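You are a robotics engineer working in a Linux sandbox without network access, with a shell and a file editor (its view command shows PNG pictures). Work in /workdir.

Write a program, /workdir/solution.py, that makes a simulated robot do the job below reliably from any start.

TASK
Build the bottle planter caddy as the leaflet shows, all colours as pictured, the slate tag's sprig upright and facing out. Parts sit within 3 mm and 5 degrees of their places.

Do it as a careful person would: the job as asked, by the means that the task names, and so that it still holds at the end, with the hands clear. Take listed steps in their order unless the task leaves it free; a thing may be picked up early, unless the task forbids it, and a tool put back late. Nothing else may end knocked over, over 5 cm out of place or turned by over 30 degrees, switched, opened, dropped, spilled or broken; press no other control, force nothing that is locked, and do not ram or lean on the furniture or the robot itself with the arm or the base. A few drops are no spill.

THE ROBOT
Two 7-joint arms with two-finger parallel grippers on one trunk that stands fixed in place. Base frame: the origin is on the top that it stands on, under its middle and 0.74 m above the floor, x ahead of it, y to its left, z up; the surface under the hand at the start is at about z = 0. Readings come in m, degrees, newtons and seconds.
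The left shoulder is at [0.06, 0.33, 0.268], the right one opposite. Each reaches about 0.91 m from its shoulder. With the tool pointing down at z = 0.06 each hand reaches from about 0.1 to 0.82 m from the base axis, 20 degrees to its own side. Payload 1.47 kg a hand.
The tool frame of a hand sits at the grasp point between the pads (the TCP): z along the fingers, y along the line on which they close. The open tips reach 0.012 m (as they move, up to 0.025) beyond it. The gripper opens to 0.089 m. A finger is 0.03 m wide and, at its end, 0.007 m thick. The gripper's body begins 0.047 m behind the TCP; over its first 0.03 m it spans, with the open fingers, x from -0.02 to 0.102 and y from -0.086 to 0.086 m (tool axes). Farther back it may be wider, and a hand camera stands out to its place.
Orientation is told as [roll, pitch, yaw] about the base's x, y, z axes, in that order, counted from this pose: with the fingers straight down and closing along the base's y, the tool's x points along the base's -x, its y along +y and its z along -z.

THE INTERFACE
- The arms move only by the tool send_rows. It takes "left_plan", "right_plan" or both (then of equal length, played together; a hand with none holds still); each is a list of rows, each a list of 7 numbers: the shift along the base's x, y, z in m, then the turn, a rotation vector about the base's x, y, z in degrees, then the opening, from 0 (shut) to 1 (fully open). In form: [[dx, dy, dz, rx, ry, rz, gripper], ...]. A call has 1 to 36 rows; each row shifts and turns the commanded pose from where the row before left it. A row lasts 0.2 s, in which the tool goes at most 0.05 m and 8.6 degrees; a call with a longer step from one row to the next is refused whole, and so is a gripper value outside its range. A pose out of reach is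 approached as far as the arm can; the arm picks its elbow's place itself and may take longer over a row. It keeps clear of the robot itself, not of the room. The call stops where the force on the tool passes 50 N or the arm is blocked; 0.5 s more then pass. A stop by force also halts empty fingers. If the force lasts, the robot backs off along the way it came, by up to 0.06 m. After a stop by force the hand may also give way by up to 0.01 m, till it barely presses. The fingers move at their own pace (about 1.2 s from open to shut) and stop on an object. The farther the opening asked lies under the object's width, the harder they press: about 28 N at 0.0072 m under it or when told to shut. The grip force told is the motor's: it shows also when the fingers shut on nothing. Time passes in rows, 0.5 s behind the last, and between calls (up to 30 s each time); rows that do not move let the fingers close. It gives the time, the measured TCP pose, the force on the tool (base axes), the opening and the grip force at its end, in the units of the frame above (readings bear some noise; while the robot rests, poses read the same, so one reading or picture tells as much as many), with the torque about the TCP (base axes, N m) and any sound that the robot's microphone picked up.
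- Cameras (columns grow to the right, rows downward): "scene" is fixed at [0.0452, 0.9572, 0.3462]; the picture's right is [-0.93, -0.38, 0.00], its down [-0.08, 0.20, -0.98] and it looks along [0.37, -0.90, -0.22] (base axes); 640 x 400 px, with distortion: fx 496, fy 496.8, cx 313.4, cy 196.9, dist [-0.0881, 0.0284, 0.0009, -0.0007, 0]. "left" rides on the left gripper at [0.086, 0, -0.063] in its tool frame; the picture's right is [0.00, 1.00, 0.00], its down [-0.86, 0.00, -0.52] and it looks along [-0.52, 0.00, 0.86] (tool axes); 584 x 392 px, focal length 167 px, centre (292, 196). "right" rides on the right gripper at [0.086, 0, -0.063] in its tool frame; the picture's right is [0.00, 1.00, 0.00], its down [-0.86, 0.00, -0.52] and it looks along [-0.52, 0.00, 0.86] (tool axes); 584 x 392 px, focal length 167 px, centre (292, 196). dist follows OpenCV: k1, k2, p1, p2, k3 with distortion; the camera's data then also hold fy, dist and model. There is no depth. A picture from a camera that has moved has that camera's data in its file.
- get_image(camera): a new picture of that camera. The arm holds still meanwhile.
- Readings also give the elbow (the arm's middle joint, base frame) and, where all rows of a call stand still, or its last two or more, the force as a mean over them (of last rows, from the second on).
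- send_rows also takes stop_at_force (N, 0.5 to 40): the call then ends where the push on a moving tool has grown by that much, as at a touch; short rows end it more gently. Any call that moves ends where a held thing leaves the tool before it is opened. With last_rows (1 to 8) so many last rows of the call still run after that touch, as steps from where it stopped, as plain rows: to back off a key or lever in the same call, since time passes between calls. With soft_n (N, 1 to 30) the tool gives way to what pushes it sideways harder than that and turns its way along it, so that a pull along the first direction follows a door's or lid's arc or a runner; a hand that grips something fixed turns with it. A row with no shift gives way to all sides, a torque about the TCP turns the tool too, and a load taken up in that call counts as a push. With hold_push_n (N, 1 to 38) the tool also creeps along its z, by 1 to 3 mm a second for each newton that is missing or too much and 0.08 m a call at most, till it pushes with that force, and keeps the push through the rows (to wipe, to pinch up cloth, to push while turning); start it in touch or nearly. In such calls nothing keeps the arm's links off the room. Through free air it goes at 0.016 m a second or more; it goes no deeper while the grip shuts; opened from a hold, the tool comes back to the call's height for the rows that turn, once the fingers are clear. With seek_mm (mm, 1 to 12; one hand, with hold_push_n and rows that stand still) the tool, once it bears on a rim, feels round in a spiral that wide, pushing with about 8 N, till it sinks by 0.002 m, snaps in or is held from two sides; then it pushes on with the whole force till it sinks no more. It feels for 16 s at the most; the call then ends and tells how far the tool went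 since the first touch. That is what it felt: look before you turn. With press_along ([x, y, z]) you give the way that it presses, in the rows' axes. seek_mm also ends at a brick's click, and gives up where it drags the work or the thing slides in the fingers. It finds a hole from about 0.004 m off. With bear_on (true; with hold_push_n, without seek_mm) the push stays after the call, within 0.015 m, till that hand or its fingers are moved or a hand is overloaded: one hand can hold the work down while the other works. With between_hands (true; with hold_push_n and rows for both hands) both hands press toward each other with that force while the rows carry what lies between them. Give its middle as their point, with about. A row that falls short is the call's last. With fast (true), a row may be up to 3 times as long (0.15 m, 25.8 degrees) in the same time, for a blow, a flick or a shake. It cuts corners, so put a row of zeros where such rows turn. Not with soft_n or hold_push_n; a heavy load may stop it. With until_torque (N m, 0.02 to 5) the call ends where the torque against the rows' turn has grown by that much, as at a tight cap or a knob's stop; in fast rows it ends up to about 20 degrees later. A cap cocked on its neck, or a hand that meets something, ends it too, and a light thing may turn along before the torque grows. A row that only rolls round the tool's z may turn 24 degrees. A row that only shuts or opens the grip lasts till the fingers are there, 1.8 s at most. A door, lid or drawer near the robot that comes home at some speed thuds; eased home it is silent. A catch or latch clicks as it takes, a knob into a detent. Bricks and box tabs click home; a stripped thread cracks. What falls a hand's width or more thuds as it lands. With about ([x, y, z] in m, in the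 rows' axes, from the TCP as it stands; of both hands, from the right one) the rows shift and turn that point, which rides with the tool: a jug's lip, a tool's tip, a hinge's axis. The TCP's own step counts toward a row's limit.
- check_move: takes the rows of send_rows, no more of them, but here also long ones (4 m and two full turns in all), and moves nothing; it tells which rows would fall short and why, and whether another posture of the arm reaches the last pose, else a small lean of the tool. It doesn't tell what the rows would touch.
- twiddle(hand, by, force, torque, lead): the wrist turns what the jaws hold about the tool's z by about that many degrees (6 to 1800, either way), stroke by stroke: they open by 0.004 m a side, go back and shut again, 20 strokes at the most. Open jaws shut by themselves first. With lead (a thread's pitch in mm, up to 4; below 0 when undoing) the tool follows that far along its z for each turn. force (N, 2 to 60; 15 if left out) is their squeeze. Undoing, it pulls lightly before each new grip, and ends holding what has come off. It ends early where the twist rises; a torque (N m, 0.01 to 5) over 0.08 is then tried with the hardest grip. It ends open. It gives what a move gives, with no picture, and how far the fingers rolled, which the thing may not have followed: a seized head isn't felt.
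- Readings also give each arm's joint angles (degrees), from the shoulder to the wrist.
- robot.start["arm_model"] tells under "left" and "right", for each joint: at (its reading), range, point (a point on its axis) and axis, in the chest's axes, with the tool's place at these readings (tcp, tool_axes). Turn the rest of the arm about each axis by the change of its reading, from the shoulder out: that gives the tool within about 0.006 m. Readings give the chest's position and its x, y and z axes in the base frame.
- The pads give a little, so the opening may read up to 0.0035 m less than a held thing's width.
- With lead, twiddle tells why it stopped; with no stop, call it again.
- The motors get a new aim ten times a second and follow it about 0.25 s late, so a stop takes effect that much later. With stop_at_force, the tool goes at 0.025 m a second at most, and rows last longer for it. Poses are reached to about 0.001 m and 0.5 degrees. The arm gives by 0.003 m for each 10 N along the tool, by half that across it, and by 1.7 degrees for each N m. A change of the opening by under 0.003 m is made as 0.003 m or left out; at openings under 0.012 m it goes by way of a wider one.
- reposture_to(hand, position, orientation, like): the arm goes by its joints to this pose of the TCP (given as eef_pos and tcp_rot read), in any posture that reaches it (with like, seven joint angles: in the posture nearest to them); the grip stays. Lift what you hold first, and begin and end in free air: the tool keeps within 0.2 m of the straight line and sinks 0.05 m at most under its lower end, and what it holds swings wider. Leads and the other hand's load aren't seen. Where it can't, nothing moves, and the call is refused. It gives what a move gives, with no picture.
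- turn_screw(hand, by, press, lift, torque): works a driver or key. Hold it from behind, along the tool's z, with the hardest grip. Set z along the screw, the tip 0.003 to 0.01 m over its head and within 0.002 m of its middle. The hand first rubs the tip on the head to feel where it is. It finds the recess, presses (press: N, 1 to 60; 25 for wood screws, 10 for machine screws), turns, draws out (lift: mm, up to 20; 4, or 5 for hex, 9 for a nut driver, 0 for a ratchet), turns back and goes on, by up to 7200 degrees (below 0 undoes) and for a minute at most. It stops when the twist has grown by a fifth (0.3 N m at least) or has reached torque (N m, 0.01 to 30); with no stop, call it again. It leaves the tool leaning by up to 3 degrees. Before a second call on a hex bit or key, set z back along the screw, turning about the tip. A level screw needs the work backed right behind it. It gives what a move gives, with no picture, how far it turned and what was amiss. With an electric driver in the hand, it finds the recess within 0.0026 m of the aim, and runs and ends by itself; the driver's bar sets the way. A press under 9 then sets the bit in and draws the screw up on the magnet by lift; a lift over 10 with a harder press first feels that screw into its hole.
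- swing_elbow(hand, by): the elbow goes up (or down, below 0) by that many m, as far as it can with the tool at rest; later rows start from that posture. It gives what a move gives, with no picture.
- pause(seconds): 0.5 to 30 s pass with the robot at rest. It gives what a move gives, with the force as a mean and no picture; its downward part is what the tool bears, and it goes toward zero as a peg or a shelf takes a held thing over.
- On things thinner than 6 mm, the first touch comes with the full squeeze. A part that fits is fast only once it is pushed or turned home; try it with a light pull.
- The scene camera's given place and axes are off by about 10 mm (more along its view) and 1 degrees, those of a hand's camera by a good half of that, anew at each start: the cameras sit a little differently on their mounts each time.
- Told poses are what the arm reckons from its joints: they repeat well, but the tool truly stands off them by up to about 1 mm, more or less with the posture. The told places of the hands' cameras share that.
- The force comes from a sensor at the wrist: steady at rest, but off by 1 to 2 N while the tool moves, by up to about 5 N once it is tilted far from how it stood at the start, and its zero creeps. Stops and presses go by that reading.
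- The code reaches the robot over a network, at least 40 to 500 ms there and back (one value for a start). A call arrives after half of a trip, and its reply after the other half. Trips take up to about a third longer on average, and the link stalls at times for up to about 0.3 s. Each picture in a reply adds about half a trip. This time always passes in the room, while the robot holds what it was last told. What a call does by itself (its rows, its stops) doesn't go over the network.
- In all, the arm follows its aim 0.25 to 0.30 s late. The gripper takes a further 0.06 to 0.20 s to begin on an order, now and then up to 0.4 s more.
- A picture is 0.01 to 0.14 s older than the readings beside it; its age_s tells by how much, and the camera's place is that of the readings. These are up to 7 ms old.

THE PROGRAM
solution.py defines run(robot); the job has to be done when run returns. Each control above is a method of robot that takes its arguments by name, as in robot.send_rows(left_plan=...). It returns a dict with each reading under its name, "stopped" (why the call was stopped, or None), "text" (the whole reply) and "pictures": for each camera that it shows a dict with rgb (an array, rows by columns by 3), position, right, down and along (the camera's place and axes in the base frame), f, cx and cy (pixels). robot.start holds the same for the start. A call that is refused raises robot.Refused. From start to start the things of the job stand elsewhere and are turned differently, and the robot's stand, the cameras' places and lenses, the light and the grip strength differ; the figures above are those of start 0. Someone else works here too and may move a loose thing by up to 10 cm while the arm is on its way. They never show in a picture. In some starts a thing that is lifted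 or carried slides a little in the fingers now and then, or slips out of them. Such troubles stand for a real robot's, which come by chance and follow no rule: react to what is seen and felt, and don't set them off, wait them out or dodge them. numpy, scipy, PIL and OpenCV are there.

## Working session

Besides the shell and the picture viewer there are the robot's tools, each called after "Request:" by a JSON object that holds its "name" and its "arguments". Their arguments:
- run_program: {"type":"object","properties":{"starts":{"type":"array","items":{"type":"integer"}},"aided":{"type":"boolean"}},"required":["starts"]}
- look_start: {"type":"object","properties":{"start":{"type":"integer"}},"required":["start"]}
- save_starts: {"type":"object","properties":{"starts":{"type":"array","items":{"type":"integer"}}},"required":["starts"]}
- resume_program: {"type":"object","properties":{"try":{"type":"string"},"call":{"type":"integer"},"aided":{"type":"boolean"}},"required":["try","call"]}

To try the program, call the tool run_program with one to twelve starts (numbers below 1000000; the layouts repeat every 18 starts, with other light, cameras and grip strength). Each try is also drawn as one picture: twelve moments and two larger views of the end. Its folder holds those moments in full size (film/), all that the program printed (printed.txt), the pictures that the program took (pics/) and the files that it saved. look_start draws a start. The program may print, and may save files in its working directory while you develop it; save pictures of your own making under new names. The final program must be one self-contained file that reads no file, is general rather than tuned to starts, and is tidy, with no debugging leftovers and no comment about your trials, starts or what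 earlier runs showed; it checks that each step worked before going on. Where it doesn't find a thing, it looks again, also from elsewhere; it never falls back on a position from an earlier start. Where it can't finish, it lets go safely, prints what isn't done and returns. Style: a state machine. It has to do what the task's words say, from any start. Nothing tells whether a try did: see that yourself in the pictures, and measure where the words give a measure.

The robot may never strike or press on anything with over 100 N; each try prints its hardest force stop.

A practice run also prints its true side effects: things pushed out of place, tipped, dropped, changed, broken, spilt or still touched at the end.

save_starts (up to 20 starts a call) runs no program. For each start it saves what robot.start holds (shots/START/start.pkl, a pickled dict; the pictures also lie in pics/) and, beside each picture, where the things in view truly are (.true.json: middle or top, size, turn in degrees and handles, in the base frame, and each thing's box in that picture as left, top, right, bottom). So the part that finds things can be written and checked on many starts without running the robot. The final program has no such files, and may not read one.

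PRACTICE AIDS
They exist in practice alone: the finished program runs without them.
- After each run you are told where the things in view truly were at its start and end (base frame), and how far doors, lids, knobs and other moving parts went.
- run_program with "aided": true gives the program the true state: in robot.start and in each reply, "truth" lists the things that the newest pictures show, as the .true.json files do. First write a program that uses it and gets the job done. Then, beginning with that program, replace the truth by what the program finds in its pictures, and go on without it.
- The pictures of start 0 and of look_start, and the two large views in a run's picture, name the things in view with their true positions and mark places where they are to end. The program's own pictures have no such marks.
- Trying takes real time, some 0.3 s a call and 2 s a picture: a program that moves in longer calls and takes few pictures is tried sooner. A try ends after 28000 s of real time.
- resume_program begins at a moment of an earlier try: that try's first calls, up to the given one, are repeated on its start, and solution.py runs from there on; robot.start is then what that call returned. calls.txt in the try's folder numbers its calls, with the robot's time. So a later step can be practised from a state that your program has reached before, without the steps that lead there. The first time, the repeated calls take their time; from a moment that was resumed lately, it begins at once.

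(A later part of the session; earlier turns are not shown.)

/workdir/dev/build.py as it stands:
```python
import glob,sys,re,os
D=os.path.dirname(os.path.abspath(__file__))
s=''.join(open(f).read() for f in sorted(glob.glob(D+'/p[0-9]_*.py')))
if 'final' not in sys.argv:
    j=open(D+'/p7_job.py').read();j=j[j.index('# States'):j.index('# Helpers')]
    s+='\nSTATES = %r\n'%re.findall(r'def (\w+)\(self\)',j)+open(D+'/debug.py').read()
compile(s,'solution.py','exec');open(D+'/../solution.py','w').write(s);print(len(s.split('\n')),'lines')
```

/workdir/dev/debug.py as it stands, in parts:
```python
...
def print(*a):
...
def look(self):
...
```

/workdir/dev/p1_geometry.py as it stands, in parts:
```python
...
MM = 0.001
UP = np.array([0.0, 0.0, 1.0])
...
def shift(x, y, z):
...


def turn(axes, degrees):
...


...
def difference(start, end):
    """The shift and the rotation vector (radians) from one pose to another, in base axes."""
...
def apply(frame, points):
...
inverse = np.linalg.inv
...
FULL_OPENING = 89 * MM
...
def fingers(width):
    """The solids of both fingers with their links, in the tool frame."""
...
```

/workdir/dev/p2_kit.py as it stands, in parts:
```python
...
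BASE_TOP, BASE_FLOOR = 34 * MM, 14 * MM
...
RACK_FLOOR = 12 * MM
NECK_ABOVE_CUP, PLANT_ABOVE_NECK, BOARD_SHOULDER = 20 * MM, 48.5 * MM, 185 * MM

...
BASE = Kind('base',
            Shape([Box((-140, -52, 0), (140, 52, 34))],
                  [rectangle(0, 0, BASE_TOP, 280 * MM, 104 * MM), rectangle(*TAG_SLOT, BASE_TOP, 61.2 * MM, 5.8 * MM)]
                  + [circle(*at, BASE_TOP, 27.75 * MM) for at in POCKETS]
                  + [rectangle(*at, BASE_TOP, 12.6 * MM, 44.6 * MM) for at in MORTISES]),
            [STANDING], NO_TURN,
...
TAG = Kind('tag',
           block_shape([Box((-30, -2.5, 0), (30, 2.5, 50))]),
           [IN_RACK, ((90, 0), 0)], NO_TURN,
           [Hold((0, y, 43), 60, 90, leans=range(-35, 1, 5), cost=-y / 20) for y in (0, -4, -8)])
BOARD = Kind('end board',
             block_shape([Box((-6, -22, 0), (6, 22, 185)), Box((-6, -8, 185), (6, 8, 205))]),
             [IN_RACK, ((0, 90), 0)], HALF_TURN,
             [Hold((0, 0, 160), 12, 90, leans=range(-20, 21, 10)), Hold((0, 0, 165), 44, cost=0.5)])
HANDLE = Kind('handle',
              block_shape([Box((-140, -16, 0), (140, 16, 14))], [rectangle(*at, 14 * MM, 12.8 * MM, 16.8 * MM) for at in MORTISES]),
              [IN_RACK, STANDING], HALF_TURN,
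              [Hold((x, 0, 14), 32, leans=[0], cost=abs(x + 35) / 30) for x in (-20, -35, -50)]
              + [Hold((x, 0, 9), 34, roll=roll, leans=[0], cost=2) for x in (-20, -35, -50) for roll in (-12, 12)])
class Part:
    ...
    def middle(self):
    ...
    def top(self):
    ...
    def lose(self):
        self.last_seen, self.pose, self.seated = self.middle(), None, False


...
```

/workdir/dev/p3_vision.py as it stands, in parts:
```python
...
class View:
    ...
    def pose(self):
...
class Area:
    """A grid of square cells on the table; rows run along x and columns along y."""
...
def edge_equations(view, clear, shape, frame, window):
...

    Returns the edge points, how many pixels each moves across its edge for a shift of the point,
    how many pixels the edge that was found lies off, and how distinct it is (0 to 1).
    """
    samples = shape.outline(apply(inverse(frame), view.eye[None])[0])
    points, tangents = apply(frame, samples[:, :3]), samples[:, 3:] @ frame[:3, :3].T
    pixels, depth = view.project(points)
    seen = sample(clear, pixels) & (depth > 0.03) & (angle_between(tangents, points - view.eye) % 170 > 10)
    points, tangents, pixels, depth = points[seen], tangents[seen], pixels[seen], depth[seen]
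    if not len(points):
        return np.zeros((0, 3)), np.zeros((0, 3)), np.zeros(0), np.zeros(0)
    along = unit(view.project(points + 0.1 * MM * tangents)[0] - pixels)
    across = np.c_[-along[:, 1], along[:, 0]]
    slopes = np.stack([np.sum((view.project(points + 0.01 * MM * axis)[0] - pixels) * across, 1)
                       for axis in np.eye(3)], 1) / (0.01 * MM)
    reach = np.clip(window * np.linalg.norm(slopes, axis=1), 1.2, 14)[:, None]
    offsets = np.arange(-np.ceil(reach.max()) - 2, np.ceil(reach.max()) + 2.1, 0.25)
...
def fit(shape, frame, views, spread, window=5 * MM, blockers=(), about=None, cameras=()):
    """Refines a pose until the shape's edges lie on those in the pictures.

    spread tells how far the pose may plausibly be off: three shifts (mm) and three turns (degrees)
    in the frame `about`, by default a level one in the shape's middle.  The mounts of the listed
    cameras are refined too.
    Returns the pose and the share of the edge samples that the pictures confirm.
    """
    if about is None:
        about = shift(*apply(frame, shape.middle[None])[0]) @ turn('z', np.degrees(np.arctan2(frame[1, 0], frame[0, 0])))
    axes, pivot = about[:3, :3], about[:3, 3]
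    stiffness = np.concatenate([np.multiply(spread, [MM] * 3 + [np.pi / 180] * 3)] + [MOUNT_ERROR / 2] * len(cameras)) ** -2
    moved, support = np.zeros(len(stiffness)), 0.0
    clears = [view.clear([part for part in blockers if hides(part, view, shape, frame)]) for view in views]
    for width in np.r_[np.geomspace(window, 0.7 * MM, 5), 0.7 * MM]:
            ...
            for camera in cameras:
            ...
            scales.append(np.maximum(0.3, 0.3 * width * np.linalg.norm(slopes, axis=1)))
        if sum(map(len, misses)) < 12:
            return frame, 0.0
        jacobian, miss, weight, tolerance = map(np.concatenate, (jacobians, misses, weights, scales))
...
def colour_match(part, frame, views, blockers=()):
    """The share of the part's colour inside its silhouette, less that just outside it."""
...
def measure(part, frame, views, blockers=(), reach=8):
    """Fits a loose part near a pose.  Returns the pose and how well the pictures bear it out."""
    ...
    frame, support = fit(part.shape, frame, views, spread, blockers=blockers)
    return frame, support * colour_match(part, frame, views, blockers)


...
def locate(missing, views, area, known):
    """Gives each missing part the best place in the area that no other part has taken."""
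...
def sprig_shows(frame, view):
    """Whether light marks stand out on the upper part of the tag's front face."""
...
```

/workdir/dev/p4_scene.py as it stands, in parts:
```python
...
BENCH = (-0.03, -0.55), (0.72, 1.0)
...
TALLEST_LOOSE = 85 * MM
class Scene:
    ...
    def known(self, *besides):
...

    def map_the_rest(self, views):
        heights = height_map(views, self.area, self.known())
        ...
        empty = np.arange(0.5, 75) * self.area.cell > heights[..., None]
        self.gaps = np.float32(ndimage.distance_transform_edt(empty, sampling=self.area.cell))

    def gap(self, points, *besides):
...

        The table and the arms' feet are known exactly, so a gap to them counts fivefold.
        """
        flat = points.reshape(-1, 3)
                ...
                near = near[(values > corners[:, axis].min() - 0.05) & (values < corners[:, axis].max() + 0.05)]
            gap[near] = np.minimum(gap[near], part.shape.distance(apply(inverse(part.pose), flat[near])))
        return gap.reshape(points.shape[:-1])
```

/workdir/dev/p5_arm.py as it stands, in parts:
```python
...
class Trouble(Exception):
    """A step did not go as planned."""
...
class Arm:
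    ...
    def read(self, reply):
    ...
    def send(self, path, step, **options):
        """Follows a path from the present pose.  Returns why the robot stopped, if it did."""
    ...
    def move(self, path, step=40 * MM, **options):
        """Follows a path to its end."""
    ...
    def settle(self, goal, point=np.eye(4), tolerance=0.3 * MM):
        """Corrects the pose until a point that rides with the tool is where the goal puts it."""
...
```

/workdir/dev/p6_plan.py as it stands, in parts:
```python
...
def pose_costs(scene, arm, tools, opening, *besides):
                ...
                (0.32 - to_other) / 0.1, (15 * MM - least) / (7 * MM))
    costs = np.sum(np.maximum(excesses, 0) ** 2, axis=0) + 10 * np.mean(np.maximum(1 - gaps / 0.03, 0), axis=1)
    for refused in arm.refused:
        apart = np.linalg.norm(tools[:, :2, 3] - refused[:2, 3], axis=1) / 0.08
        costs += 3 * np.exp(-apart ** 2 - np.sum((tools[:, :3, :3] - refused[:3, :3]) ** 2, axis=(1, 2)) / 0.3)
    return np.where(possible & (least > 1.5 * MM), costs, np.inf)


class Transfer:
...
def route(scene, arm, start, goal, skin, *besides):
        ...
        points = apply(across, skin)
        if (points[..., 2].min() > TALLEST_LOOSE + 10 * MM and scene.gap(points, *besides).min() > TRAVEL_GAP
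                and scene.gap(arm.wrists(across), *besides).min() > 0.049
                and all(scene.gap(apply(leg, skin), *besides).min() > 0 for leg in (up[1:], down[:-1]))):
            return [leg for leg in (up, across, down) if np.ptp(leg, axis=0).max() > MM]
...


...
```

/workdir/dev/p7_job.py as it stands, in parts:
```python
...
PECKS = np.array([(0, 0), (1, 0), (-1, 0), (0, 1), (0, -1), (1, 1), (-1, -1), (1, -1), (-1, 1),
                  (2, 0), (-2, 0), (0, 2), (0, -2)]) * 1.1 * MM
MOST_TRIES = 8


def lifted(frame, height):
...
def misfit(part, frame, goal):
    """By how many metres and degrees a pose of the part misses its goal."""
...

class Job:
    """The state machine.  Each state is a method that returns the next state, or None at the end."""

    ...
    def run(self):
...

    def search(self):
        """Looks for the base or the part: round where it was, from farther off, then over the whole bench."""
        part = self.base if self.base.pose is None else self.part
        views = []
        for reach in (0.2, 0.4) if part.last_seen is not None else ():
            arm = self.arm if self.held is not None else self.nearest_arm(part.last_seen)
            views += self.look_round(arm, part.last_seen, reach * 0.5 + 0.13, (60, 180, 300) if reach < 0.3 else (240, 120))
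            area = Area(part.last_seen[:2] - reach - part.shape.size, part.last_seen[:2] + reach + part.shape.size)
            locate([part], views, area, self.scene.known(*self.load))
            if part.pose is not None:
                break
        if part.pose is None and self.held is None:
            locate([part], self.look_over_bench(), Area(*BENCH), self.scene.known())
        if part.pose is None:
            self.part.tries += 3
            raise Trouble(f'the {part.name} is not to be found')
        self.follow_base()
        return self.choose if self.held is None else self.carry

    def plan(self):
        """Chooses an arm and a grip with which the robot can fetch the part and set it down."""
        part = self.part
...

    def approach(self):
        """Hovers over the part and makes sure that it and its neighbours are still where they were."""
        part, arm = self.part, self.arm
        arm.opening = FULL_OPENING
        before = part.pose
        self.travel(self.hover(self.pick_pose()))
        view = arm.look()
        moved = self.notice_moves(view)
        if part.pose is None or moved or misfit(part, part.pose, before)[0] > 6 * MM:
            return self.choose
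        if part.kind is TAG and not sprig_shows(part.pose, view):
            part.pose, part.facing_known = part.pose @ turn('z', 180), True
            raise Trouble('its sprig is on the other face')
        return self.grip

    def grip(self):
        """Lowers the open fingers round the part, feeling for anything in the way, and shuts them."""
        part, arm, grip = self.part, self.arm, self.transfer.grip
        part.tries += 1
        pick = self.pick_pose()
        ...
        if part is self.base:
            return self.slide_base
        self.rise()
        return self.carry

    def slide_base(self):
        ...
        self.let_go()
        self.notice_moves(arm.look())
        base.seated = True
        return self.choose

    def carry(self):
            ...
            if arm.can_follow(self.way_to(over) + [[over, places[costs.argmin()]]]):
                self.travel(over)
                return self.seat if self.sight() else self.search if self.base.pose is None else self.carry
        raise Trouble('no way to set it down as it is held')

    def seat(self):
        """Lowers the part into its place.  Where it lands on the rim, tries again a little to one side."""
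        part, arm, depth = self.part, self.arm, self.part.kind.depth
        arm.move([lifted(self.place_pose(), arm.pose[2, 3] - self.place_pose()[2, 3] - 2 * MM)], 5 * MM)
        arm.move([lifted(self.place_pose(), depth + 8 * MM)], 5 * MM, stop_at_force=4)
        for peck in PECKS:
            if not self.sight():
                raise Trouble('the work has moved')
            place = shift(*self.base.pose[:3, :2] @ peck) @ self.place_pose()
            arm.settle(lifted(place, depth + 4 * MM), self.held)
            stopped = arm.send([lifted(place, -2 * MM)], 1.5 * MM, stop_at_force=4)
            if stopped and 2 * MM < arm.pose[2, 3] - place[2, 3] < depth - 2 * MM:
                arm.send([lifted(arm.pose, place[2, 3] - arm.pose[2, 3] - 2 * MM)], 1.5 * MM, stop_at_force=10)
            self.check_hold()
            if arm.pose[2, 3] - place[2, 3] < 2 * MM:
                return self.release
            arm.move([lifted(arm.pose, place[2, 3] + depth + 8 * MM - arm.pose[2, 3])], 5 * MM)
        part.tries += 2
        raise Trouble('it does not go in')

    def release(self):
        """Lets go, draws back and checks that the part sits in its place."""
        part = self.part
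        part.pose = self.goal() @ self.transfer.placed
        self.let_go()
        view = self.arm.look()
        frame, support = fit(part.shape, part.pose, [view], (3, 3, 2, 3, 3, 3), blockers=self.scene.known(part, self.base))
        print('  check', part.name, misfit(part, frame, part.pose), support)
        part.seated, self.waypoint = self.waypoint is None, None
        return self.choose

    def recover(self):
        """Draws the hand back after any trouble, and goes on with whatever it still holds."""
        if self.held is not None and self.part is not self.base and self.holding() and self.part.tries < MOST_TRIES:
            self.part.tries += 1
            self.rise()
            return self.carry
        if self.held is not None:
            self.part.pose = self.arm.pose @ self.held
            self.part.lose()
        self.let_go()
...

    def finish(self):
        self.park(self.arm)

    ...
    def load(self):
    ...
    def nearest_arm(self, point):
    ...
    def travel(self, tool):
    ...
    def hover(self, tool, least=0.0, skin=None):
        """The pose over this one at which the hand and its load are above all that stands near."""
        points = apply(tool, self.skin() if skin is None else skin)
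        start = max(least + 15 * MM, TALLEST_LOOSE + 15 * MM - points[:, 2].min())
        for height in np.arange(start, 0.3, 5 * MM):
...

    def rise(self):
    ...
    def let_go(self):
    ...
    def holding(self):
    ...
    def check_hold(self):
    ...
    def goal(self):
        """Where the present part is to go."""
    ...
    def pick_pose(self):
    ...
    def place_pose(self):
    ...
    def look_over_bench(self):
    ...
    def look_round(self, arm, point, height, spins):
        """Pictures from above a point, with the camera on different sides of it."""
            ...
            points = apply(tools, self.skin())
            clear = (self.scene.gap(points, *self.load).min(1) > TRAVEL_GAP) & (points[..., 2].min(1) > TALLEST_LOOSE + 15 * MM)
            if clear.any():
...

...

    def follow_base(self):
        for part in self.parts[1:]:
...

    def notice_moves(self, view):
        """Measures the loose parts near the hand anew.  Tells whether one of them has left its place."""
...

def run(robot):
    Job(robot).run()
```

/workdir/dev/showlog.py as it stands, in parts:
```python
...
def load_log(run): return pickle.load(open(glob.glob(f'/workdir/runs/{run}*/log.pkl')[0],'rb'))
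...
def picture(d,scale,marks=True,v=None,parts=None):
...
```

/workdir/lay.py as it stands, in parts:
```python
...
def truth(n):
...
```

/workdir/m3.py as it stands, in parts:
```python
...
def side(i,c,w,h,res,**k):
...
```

```bash
cd /workdir/dev; python3 - <<'EOF'
from showlog import *
L=load_log('011_start1');d=L['views'][78]
for x in d['truth']:
    if 'neck' in x['name'] or 'handle' in x['name'] or 'succ' in x['name']: print({k:v for k,v in x.items() if k!='box'})
EOF
cat /workdir/runs/011_start1/printed.txt | tail -12; head -5 /workdir/runs/011_start1/calls.txt; python3 -c "
import pickle;T=pickle.load(open('/workdir/tmp/truth.pkl','rb'))
for n in range(18):
    g=lambda k:[x for x in T[n] if k in x['name']][0]
    print(n,*[(g(k)['centre'],g(k).get('yaw',g(k).get('turn_deg',''))) if k!='tag' else g(k)['centre'][:2] for k in('caddy base','handle bar','tag')], {k:v for k,v in g('handle bar').items() if k not in('name','centre','size','box','yaw')} if n in (5,12) else '')
"
```

```text
{'name': 'green bottle neck', 'centre': [0.303, 0.096, 0.072], 'size': [0.054, 0.054, 0.08], 'yaw': -86.0, 'tilt': 1, 'foot_top_z': [0.031, 0.112]}
{'name': 'green succulent', 'centre': [0.303, 0.096, 0.111], 'size': [0.051, 0.05, 0.062], 'yaw': 108.0, 'tilt': 1, 'foot_top_z': [0.079, 0.143]}
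{'name': 'amber bottle neck', 'centre': [0.302, 0.024, 0.071], 'size': [0.054, 0.054, 0.08], 'yaw': -38.0, 'tilt': 3, 'foot_top_z': [0.03, 0.113]}
{'name': 'purple succulent', 'centre': [0.302, 0.026, 0.111], 'size': [0.051, 0.05, 0.062], 'yaw': 71.0, 'tilt': 3, 'foot_top_z': [0.078, 0.144]}
{'name': 'blue bottle neck', 'centre': [0.3, -0.045, 0.072], 'size': [0.054, 0.054, 0.08], 'yaw': 145.0, 'tilt': 1, 'foot_top_z': [0.031, 0.113]}
{'name': 'yellow succulent', 'centre': [0.3, -0.044, 0.111], 'size': [0.051, 0.05, 0.062], 'yaw': -60.0, 'tilt': 1, 'foot_top_z': [0.08, 0.143]}
{'name': 'handle bar', 'centre': [0.412, -0.026, 0.019], 'size': [0.28, 0.032, 0.014], 'yaw': -93.0, 'tilt': 0, 'foot_top_z': [0.012, 0.026]}
{'name': 'handle rest', 'centre': [0.412, -0.026, 0.006], 'size': [0.168, 0.06, 0.012], 'yaw': -93.0, 'tilt': 0, 'foot_top_z': [0.0, 0.012]}
{'name': 'bottle neck rack', 'centre': [0.365, 0.32, 0.017], 'size': [0.06, 0.224, 0.034], 'yaw': -90.0, 'tilt': 0, 'foot_top_z': [0.0, 0.034]}
    return self.seat if self.sight() else self.search if self.base.pose is None else self.carry
                        ~~~~~~~~~~^^
  File "solution.py", line 1439, in sight
    frame, support = fit(BASE.shape, self.base.pose, [view], (3, 3, 0.3, 0.05, 0.05, 1), 4 * MM, self.scene.known(self.base, part))
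                     ~~~^^^^^^^^^^^^^^^^^^^^^^^^^^^^^^^^^^^^^^^^^^^^^^^^^^^^^^^^^^^^^^^^^^^^^^^^^^^^^^^^^^^^^^^^^^^^^^^^^^^^^^^^^^^
  File "solution.py", line 609, in fit
    about = shift(*apply(frame, shape.middle[None])[0]) @ turn('z', np.degrees(np.arctan2(frame[1, 0], frame[0, 0])))
                   ~~~~~^^^^^^^^^^^^^^^^^^^^^^^^^^^
  File "solution.py", line 55, in apply
    return points @ np.swapaxes(frame[..., :3, :3], -1, -2) + frame[..., None, :3, 3]
                                ~~~~~^^^^^^^^^^^^^
TypeError: 'NoneType' object is not subscriptable
1 1.0 s send_rows
2 2.2 s send_rows
3 3.1 s send_rows
4 10.9 s send_rows
5 11.9 s send_rows
0 ([0.314, 0.068, 0.017], 83.0) ([0.465, -0.032, 0.019], -81.0) [0.295, -0.3] 
1 ([0.294, 0.026, 0.017], -91.0) ([0.412, -0.026, 0.019], -93.0) [0.295, -0.3] 
2 ([0.277, 0.054, 0.017], -97.0) ([0.428, 0.079, 0.019], -92.0) [0.261, -0.235] 
3 ([0.275, 0.034, 0.017], -88.0) ([0.406, 0.062, 0.019], -83.0) [0.245, -0.25] 
4 ([0.187, 0.519, 0.017], 147.0) ([0.418, 0.436, 0.019], -78.0) [0.29, 0.216] 
5 ([0.317, 0.118, 0.017], -94.0) ([0.457, 0.156, 0.019], -104.0) [0.295, -0.2] {'tilt': 5, 'foot_top_z': [0.0, 0.037]}
6 ([0.221, 0.543, 0.017], -12.0) ([0.428, 0.515, 0.019], -81.0) [0.295, 0.2] 
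7 ([0.31, 0.21, 0.017], -90.0) ([0.445, 0.2, 0.019], -87.0) [0.295, -0.1] 
8 ([0.307, 0.017, 0.017], -92.0) ([0.429, 0.019, 0.019], -94.0) [0.275, -0.279] 
9 ([0.31, 0.11, 0.017], -90.0) ([0.424, 0.132, 0.019], 82.0) [0.295, -0.2] 
10 ([0.236, 0.088, 0.017], 7.0) ([0.463, 0.015, 0.019], -91.0) [0.299, -0.294] 
11 ([0.31, 0.11, 0.017], -90.0) ([0.18, 0.127, 0.007], 104.0) [0.295, -0.2] 
12 ([0.311, 0.029, 0.017], -85.0) ([0.415, 0.041, 0.018], -94.0) [0.295, -0.3] {'tilt': 25, 'foot_top_z': [0.0, 0.035]}
13 ([0.297, 0.207, 0.017], -93.0) ([0.442, 0.131, 0.018], -68.0) [0.311, -0.088] 
14 ([0.311, 0.017, 0.017], -90.0) ([0.413, 0.011, 0.019], -90.0) [0.295, -0.3] 
15 ([0.305, 0.107, 0.017], -84.0) ([0.432, 0.118, 0.019], 85.0) [0.188, -0.188] 
16 ([0.201, 0.487, 0.017], -21.0) ([0.408, 0.511, 0.019], 89.0) [0.295, 0.2] 
17 ([0.31, 0.21, 0.017], -90.0) ([0.449, 0.193, 0.019], 101.0) [0.283, -0.086] 
```

```bash
cd /workdir/dev
python3 - <<'EOF'
import re
def sub(f,a,b,c=1):
    s=open(f).read();assert s.count(a)>=1,(f,a);open(f,'w').write(s.replace(a,b) if c==0 else s.replace(a,b,c))
sub('p2_kit.py',"= 20 * MM, 48.5 * MM","= 17.5 * MM, 48.5 * MM")
# vision: sunk parts, unseen verdict
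sub('p3_vision.py',"""    points, tangents, pixels, depth = points[seen]""","""    heights = apply(frame, shape.corners)[:, 2]
    if heights.min() > 8 * MM and heights.max() > BASE_TOP + 20 * MM:
        seen &= points[:, 2] > BASE_TOP
    points, tangents, pixels, depth = points[seen]""")
sub('p3_vision.py',"""    Returns the pose and the share of the edge samples that the pictures confirm.
""","""    Returns the pose and the share of the edge samples that the pictures confirm (NaN if too few show).
""")
sub('p3_vision.py',"""        if sum(map(len, misses)) < 12:
            return frame, 0.0""","""        if sum(map(len, misses)) < max(12, len(shape.edges) // 10):
            return frame, np.nan""")
sub('p3_vision.py',"return frame, support * colour_match(part, frame, views, blockers)","return frame, np.nan_to_num(support) * colour_match(part, frame, views, blockers)")
sub('p4_scene.py',"""        self.gaps = np.float32(ndimage.distance_transform_edt(empty, sampling=self.area.cell))
""","""        outside, inside = (ndimage.distance_transform_edt(cells) for cells in (empty, ~empty))
        self.gaps = np.float32(outside - np.maximum(inside - 1.5, 0)) * self.area.cell
""")
sub('p4_scene.py',"""        The table and the arms' feet are known exactly, so a gap to them counts fivefold.
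""","""        The map blurs things, so only their cores count as solid.  The table and the arms' feet are
        known exactly, so a gap to them counts fivefold.
""")
sub('p4_scene.py',"part.shape.distance(apply(inverse(part.pose), flat[near])))","part.shape.distance(apply(inverse(part.pose), flat[near])) - MM)")
sub('p4_scene.py',"""    def map_the_rest""","""    def ceiling(self):
        \"\"\"The height of the tallest thing that may stand where it is not expected.\"\"\"
        adrift = [part.top() for part in self.known() if part.seated and self.parts[0].pose is None]
        return max([TALLEST_LOOSE, *adrift])

    def map_the_rest""")
sub('p6_plan.py',"""    costs = np.sum(np.maximum(excesses, 0) ** 2, axis=0) + 10 * np.mean(np.maximum(1 - gaps / 0.03, 0), axis=1)
    for refused in arm.refused:
        apart = np.linalg.norm(tools[:, :2, 3] - refused[:2, 3], axis=1) / 0.08
        costs += 3 * np.exp(-apart ** 2 - np.sum((tools[:, :3, :3] - refused[:3, :3]) ** 2, axis=(1, 2)) / 0.3)
    return np.where(possible & (least > 1.5 * MM), costs, np.inf)""","""    costs = np.sum(np.maximum(excesses, 0) ** 2, axis=0) + 10 * np.mean(np.maximum(1 - gaps / 0.03, 0), axis=1)
    costs += np.sum(np.maximum(1 - gaps / (5 * MM), 0), axis=1)
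    for refused in arm.refused:
        apart = (np.sum((tools[:, :2, 3] - refused[:2, 3]) ** 2, axis=1) / 0.08 ** 2
                 + np.sum((tools[:, :3, :3] - refused[:3, :3]) ** 2, axis=(1, 2)) / 0.3)
        costs += 2 * np.exp(-apart) + 8 * np.exp(-25 * apart)
    return np.where(possible & (least >= 0), costs, np.inf)""")
sub('p6_plan.py',"points[..., 2].min() > TALLEST_LOOSE + 10 * MM","points[..., 2].min() > scene.ceiling() + 10 * MM")
sub('p6_plan.py',"*besides).min() > 0 for leg","*besides).min() > -3 * MM for leg")
s=open('p7_job.py').read()
a=s.index("    def search(self):");b=s.index("    def plan(self):")
s=s[:a]+'''    def search(self):
        """Looks for the base or the part: round where it was, from farther off, then over the whole bench."""
        part = self.base if self.base.pose is None else self.part
        others = [other for other in self.scene.known(*self.load) if not (other.seated and part is self.base)]
        views = []
        for reach, height, spins in SEARCHES if part.last_seen is not None else ():
            centre = apply(part.last_seen, part.shape.middle[None])[0]
            views += self.look_round(self.arm if self.load else self.nearest_arm(centre), centre, height, spins)
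            locate([part], views, Area(centre[:2] - reach - part.shape.size, centre[:2] + reach + part.shape.size), others)
            if part.pose is not None:
                break
        if part.pose is None and not self.load:
            locate([part], self.look_over_bench(), Area(*BENCH), others)
        if part.pose is None:
            self.part.tries += 3
            raise Trouble(f'the {part.name} is not to be found')
        if part is self.base:
            self.move_work(part.last_seen, part.pose)
        return self.carry if self.load else self.choose

'''+s[b:]
a=s.index("    def approach(self):");b=s.index("    def grip(self):")
s=s[:a]+'''    def approach(self):
        """Hovers over the part and makes sure that it is still where it was."""
        part, arm = self.part, self.arm
        arm.opening = FULL_OPENING
        self.travel(self.hover(self.pick_pose()))
        view = arm.look()
        frame, merit = measure(part, part.pose, [view], self.scene.known(part), reach=4)
        print('  seen', part.name, round(merit, 2), round(part.merit, 2), np.round(difference(part.pose, frame)[:3] * 1000, 1))
        if merit < 0.35 * part.merit:
            part.lose()
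            raise Trouble('it is not where it was')
        moved, part.pose = misfit(part, frame, part.pose)[0] > 6 * MM, frame
        if part.kind is TAG and not sprig_shows(part.pose, view):
            part.pose, part.facing_known = part.pose @ turn('z', 180), True
            part.tries += 1
            raise Trouble('its sprig is on the other face')
        return self.plan if moved else self.grip

'''+s[b:]
s=s.replace('''            return self.slide_base
        self.rise()
''','''            return self.slide_base
        self.measure_load(arm.look())
        self.rise()
''')
s=s.replace('''        self.notice_moves(arm.look())
''','''        self.measure_work(arm.look())
''')
s=s.replace('''                self.travel(over)
                return self.seat if self.sight() else self.search if self.base.pose is None else self.carry
''','''                self.travel(over)
                if not self.sight():
                    aside = self.base.pose[:3, 1] * np.sign((arm.shoulder - over[:3, 3]) @ self.base.pose[:3, 1])
                    self.travel(shift(*0.06 * aside + 0.02 * UP) @ over)
                    self.sight()
                    self.travel(over)
                return self.seat
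''')
a=s.index("    def seat(self):");b=s.index("    def finish(self):")
s=s[:a]+'''    def seat(self):
        """Lowers the part into its place.  Where it lands on the rim, tries again a little to one side."""
        part, arm, depth = self.part, self.arm, self.part.kind.depth
        arm.move([lifted(self.place_pose(), arm.pose[2, 3] - self.place_pose()[2, 3] - 2 * MM)], 5 * MM)
        arm.move([lifted(self.place_pose(), depth + 8 * MM)], 5 * MM, stop_at_force=4)
        for peck in PECKS:
            self.sight()
            place = shift(*self.base.pose[:3, :2] @ peck) @ self.place_pose()
            arm.settle(lifted(place, depth + 4 * MM), self.held)
            for force in (4, 10):
                arm.send([lifted(arm.pose if force > 4 else place, -OVERTRAVEL - (force > 4) * (arm.pose[2, 3] - place[2, 3]))], 1.5 * MM, stop_at_force=force)
                if not 1.5 * MM < arm.pose[2, 3] - place[2, 3] < depth - 2 * MM:
                    break
            self.check_hold()
            self.measure_load(arm.look())
            print('  seated?', np.round(np.multiply(misfit(part, part.pose, self.goal()), (1000, 1)), 1), round((arm.pose[2, 3] - place[2, 3]) * 1000, 1))
            if arm.pose[2, 3] - place[2, 3] < 4 * MM and in_place(part, part.pose, self.goal(), 4 * MM):
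                return self.release
            arm.move([lifted(arm.pose, place[2, 3] + depth + 8 * MM - arm.pose[2, 3])], 5 * MM)
        part.tries += 2
        raise Trouble('it does not go in')

    def release(self):
        """Lets go, draws back and checks that the part sits in its place."""
        part = self.part
        part.pose = self.goal() @ self.transfer.placed
        self.let_go()
        view = self.arm.look()
        frame, support = fit(part.shape, part.pose, [view], (2, 2, 1, 3, 3, 1))
        print('  check', part.name, np.round(np.multiply(misfit(part, frame, part.pose), (1000, 1)), 1), round(support, 2), round(colour_match(part, frame, [view]), 2))
        part.seated, self.waypoint = self.waypoint is None, None
        return self.choose

    def recover(self):
        """Draws the hand back after any trouble, and goes on with whatever it still holds."""
        if self.load and self.part is not self.base and self.holding() and self.part.tries < MOST_TRIES:
            self.part.tries += 1
            self.rise()
            return self.search if self.base.pose is None else self.carry
        if self.load:
            self.part.pose = self.arm.pose @ self.held
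            self.part.lose()
        self.let_go()
        return self.choose if self.base.merit else self.survey

'''+s[b:]
a=s.index("    def follow_base(self):");b=s.index("def run(robot):")
s=s[:a]+'''    def move_work(self, before, after):
        """Notes a new pose of the base, and of what stands in it."""
        for part in self.scene.known(self.base):
            if part.seated:
                part.pose = after @ inverse(before) @ part.pose
        self.base.pose, self.base.seated = after, True

    def measure_load(self, view):
        """Measures how the part lies in the fingers."""
        part, tool = self.part, self.arm.pose
        pivoting = 4 if part.kind is HANDLE else 1.5
        frame, support = fit(part.shape, tool @ self.held, [view], (2, 0.4, 2, 0.3, pivoting, 0.3), 4 * MM, about=tool)
        print('  held', part.name, round(support, 2), np.round(difference(self.held, inverse(tool) @ frame) * ([1000] * 3 + [57.3] * 3), 1))
        self.held, part.pose = inverse(tool) @ frame, frame

    def measure_work(self, view):
        """Measures the base and the boards in it.  Tells whether the picture shows enough of them."""
        view.load = [copy.copy(part) for part in self.load]
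        frame, support = fit(BASE.shape, self.base.pose, [view], (3, 3, 0.3, 0.05, 0.05, 1), 4 * MM, self.scene.known(self.base, *self.load))
        print('  base', round(support, 2), np.round(difference(self.base.pose, frame) * ([1000] * 3 + [57.3] * 3), 1))
        if np.isnan(support):
            return False
        if support < 0.35:
            self.base.lose()
            raise Trouble('the base has moved')
        self.move_work(self.base.pose, frame)
        for board in self.parts:
            if board.kind is BOARD and board.seated and self.part.kind is HANDLE:
                frame, support = fit(board.shape, board.pose, [view], (0.3, 0.3, 0.3, 0.5, 0.5, 0.5), 3 * MM, about=board.pose)
                print('  board', round(support, 2), np.round((apply(frame, BOARD_SHOULDER * UP[None]) - apply(board.pose, BOARD_SHOULDER * UP[None]))[0] * 1000, 1))
                board.pose = frame if support > 0.4 else board.pose
        return True

    def sight(self):
        """Measures the load and the work in one picture.  Tells whether the work shows in it."""
        view = self.arm.look()
        self.measure_load(view)
        return self.measure_work(view)


'''+s[b:]
s=s.replace("MOST_TRIES = 8\n","SEARCHES = ((0.2, 0.23, (60, 180, 300)), (0.4, 0.33, (240, 120)))\nOVERTRAVEL = 4 * MM\nMOST_TRIES = 8\n")
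s=s.replace('''class Job:''','''def in_place(part, frame, goal, tolerance):
    distance, angle = misfit(part, frame, goal)
    return distance < tolerance and angle < (1.5 if part.kind is HANDLE else 4.5)


class Job:''')
s=s.replace("(points[..., 2].min(1) > TALLEST_LOOSE + 15 * MM)","(points[..., 2].min(1) > self.scene.ceiling() + 15 * MM)")
s=s.replace("start = max(least + 15 * MM, TALLEST_LOOSE + 15 * MM","start = max(least + 15 * MM, self.scene.ceiling() + 15 * MM")
open('p7_job.py','w').write(s)
sub('p2_kit.py',"self.last_seen, self.pose, self.seated = self.middle(), None, False","self.last_seen, self.pose, self.seated = self.pose, None, False")
sub('p7_job.py',"        for force in (4, 10):\n                arm.send([lifted(arm.pose if force > 4 else place, -OVERTRAVEL - (force > 4) * (arm.pose[2, 3] - place[2, 3]))], 1.5 * MM, stop_at_force=force)\n","        for force in (4, 10):\n                arm.send([lifted(place, -OVERTRAVEL)], 1.5 * MM, stop_at_force=force)\n")
EOF
python3 build.py; python3 t9.py 7 13 2 10 0 12 16 6 4 2>&1 | sed 's/.*yesu[^|]*|/ /'
```

```text
1550 lines
  slta r6.6 l26/25 s314/290 | leenbo l1.2 l0/0 s54/90 | rienbo l0.4 l0/0 s139/224 | ha l0.2 l1/0 s116/122
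  slta r6.0 l9/10 s320/287 | leenbo l1.3 l0/0 s236/268 | rienbo l0.3 l0/0 s320/224 | ha l0.2 l5/0 s317/288
  slta l8.5 l34/35 s70/52 | leenbo l0.9 l10/10 s58/118 | rienbo l0.5 l0/0 s153/236 | ha l0.3 l1/0 s126/139
  slta l4.9 l10/10 s78/155 | leenbo r1.8 l0/0 s179/105 | rienbo r0.3 l0/0 s269/222 | ha r0.5 l4/0 s225/124
  slta l3.7 l16/15 s70/215 | leenbo r1.4 l0/0 s174/214 | rienbo r0.2 l0/0 s265/290 | ha r0.3 l2/0 s239/204
  slta l3.3 l15/15 s70/62 | leenbo r1.5 l0/0 s174/212 | rienbo r0.3 l0/0 s264/323 | handle NONE
  slta l9.1 l1/0 s30/27 | leenbo l0.7 l0/0 s203/257 | rienbo l0.2 l0/0 s288/225 | ha l0.2 l0/0 s237/282
  slta r12.7 l34/35 s292/359 | leenbo l1.3 l0/0 s202/268 | rienbo l0.2 l0/0 s288/224 | ha l0.5 l2/0 s77/122
  slta l5.3 l10/10 s30/180 | leenbo l0.8 l0/0 s204/119 | rienbo l0.2 l0/0 s289/332 | ha l0.0 l1/0 s261/262
```

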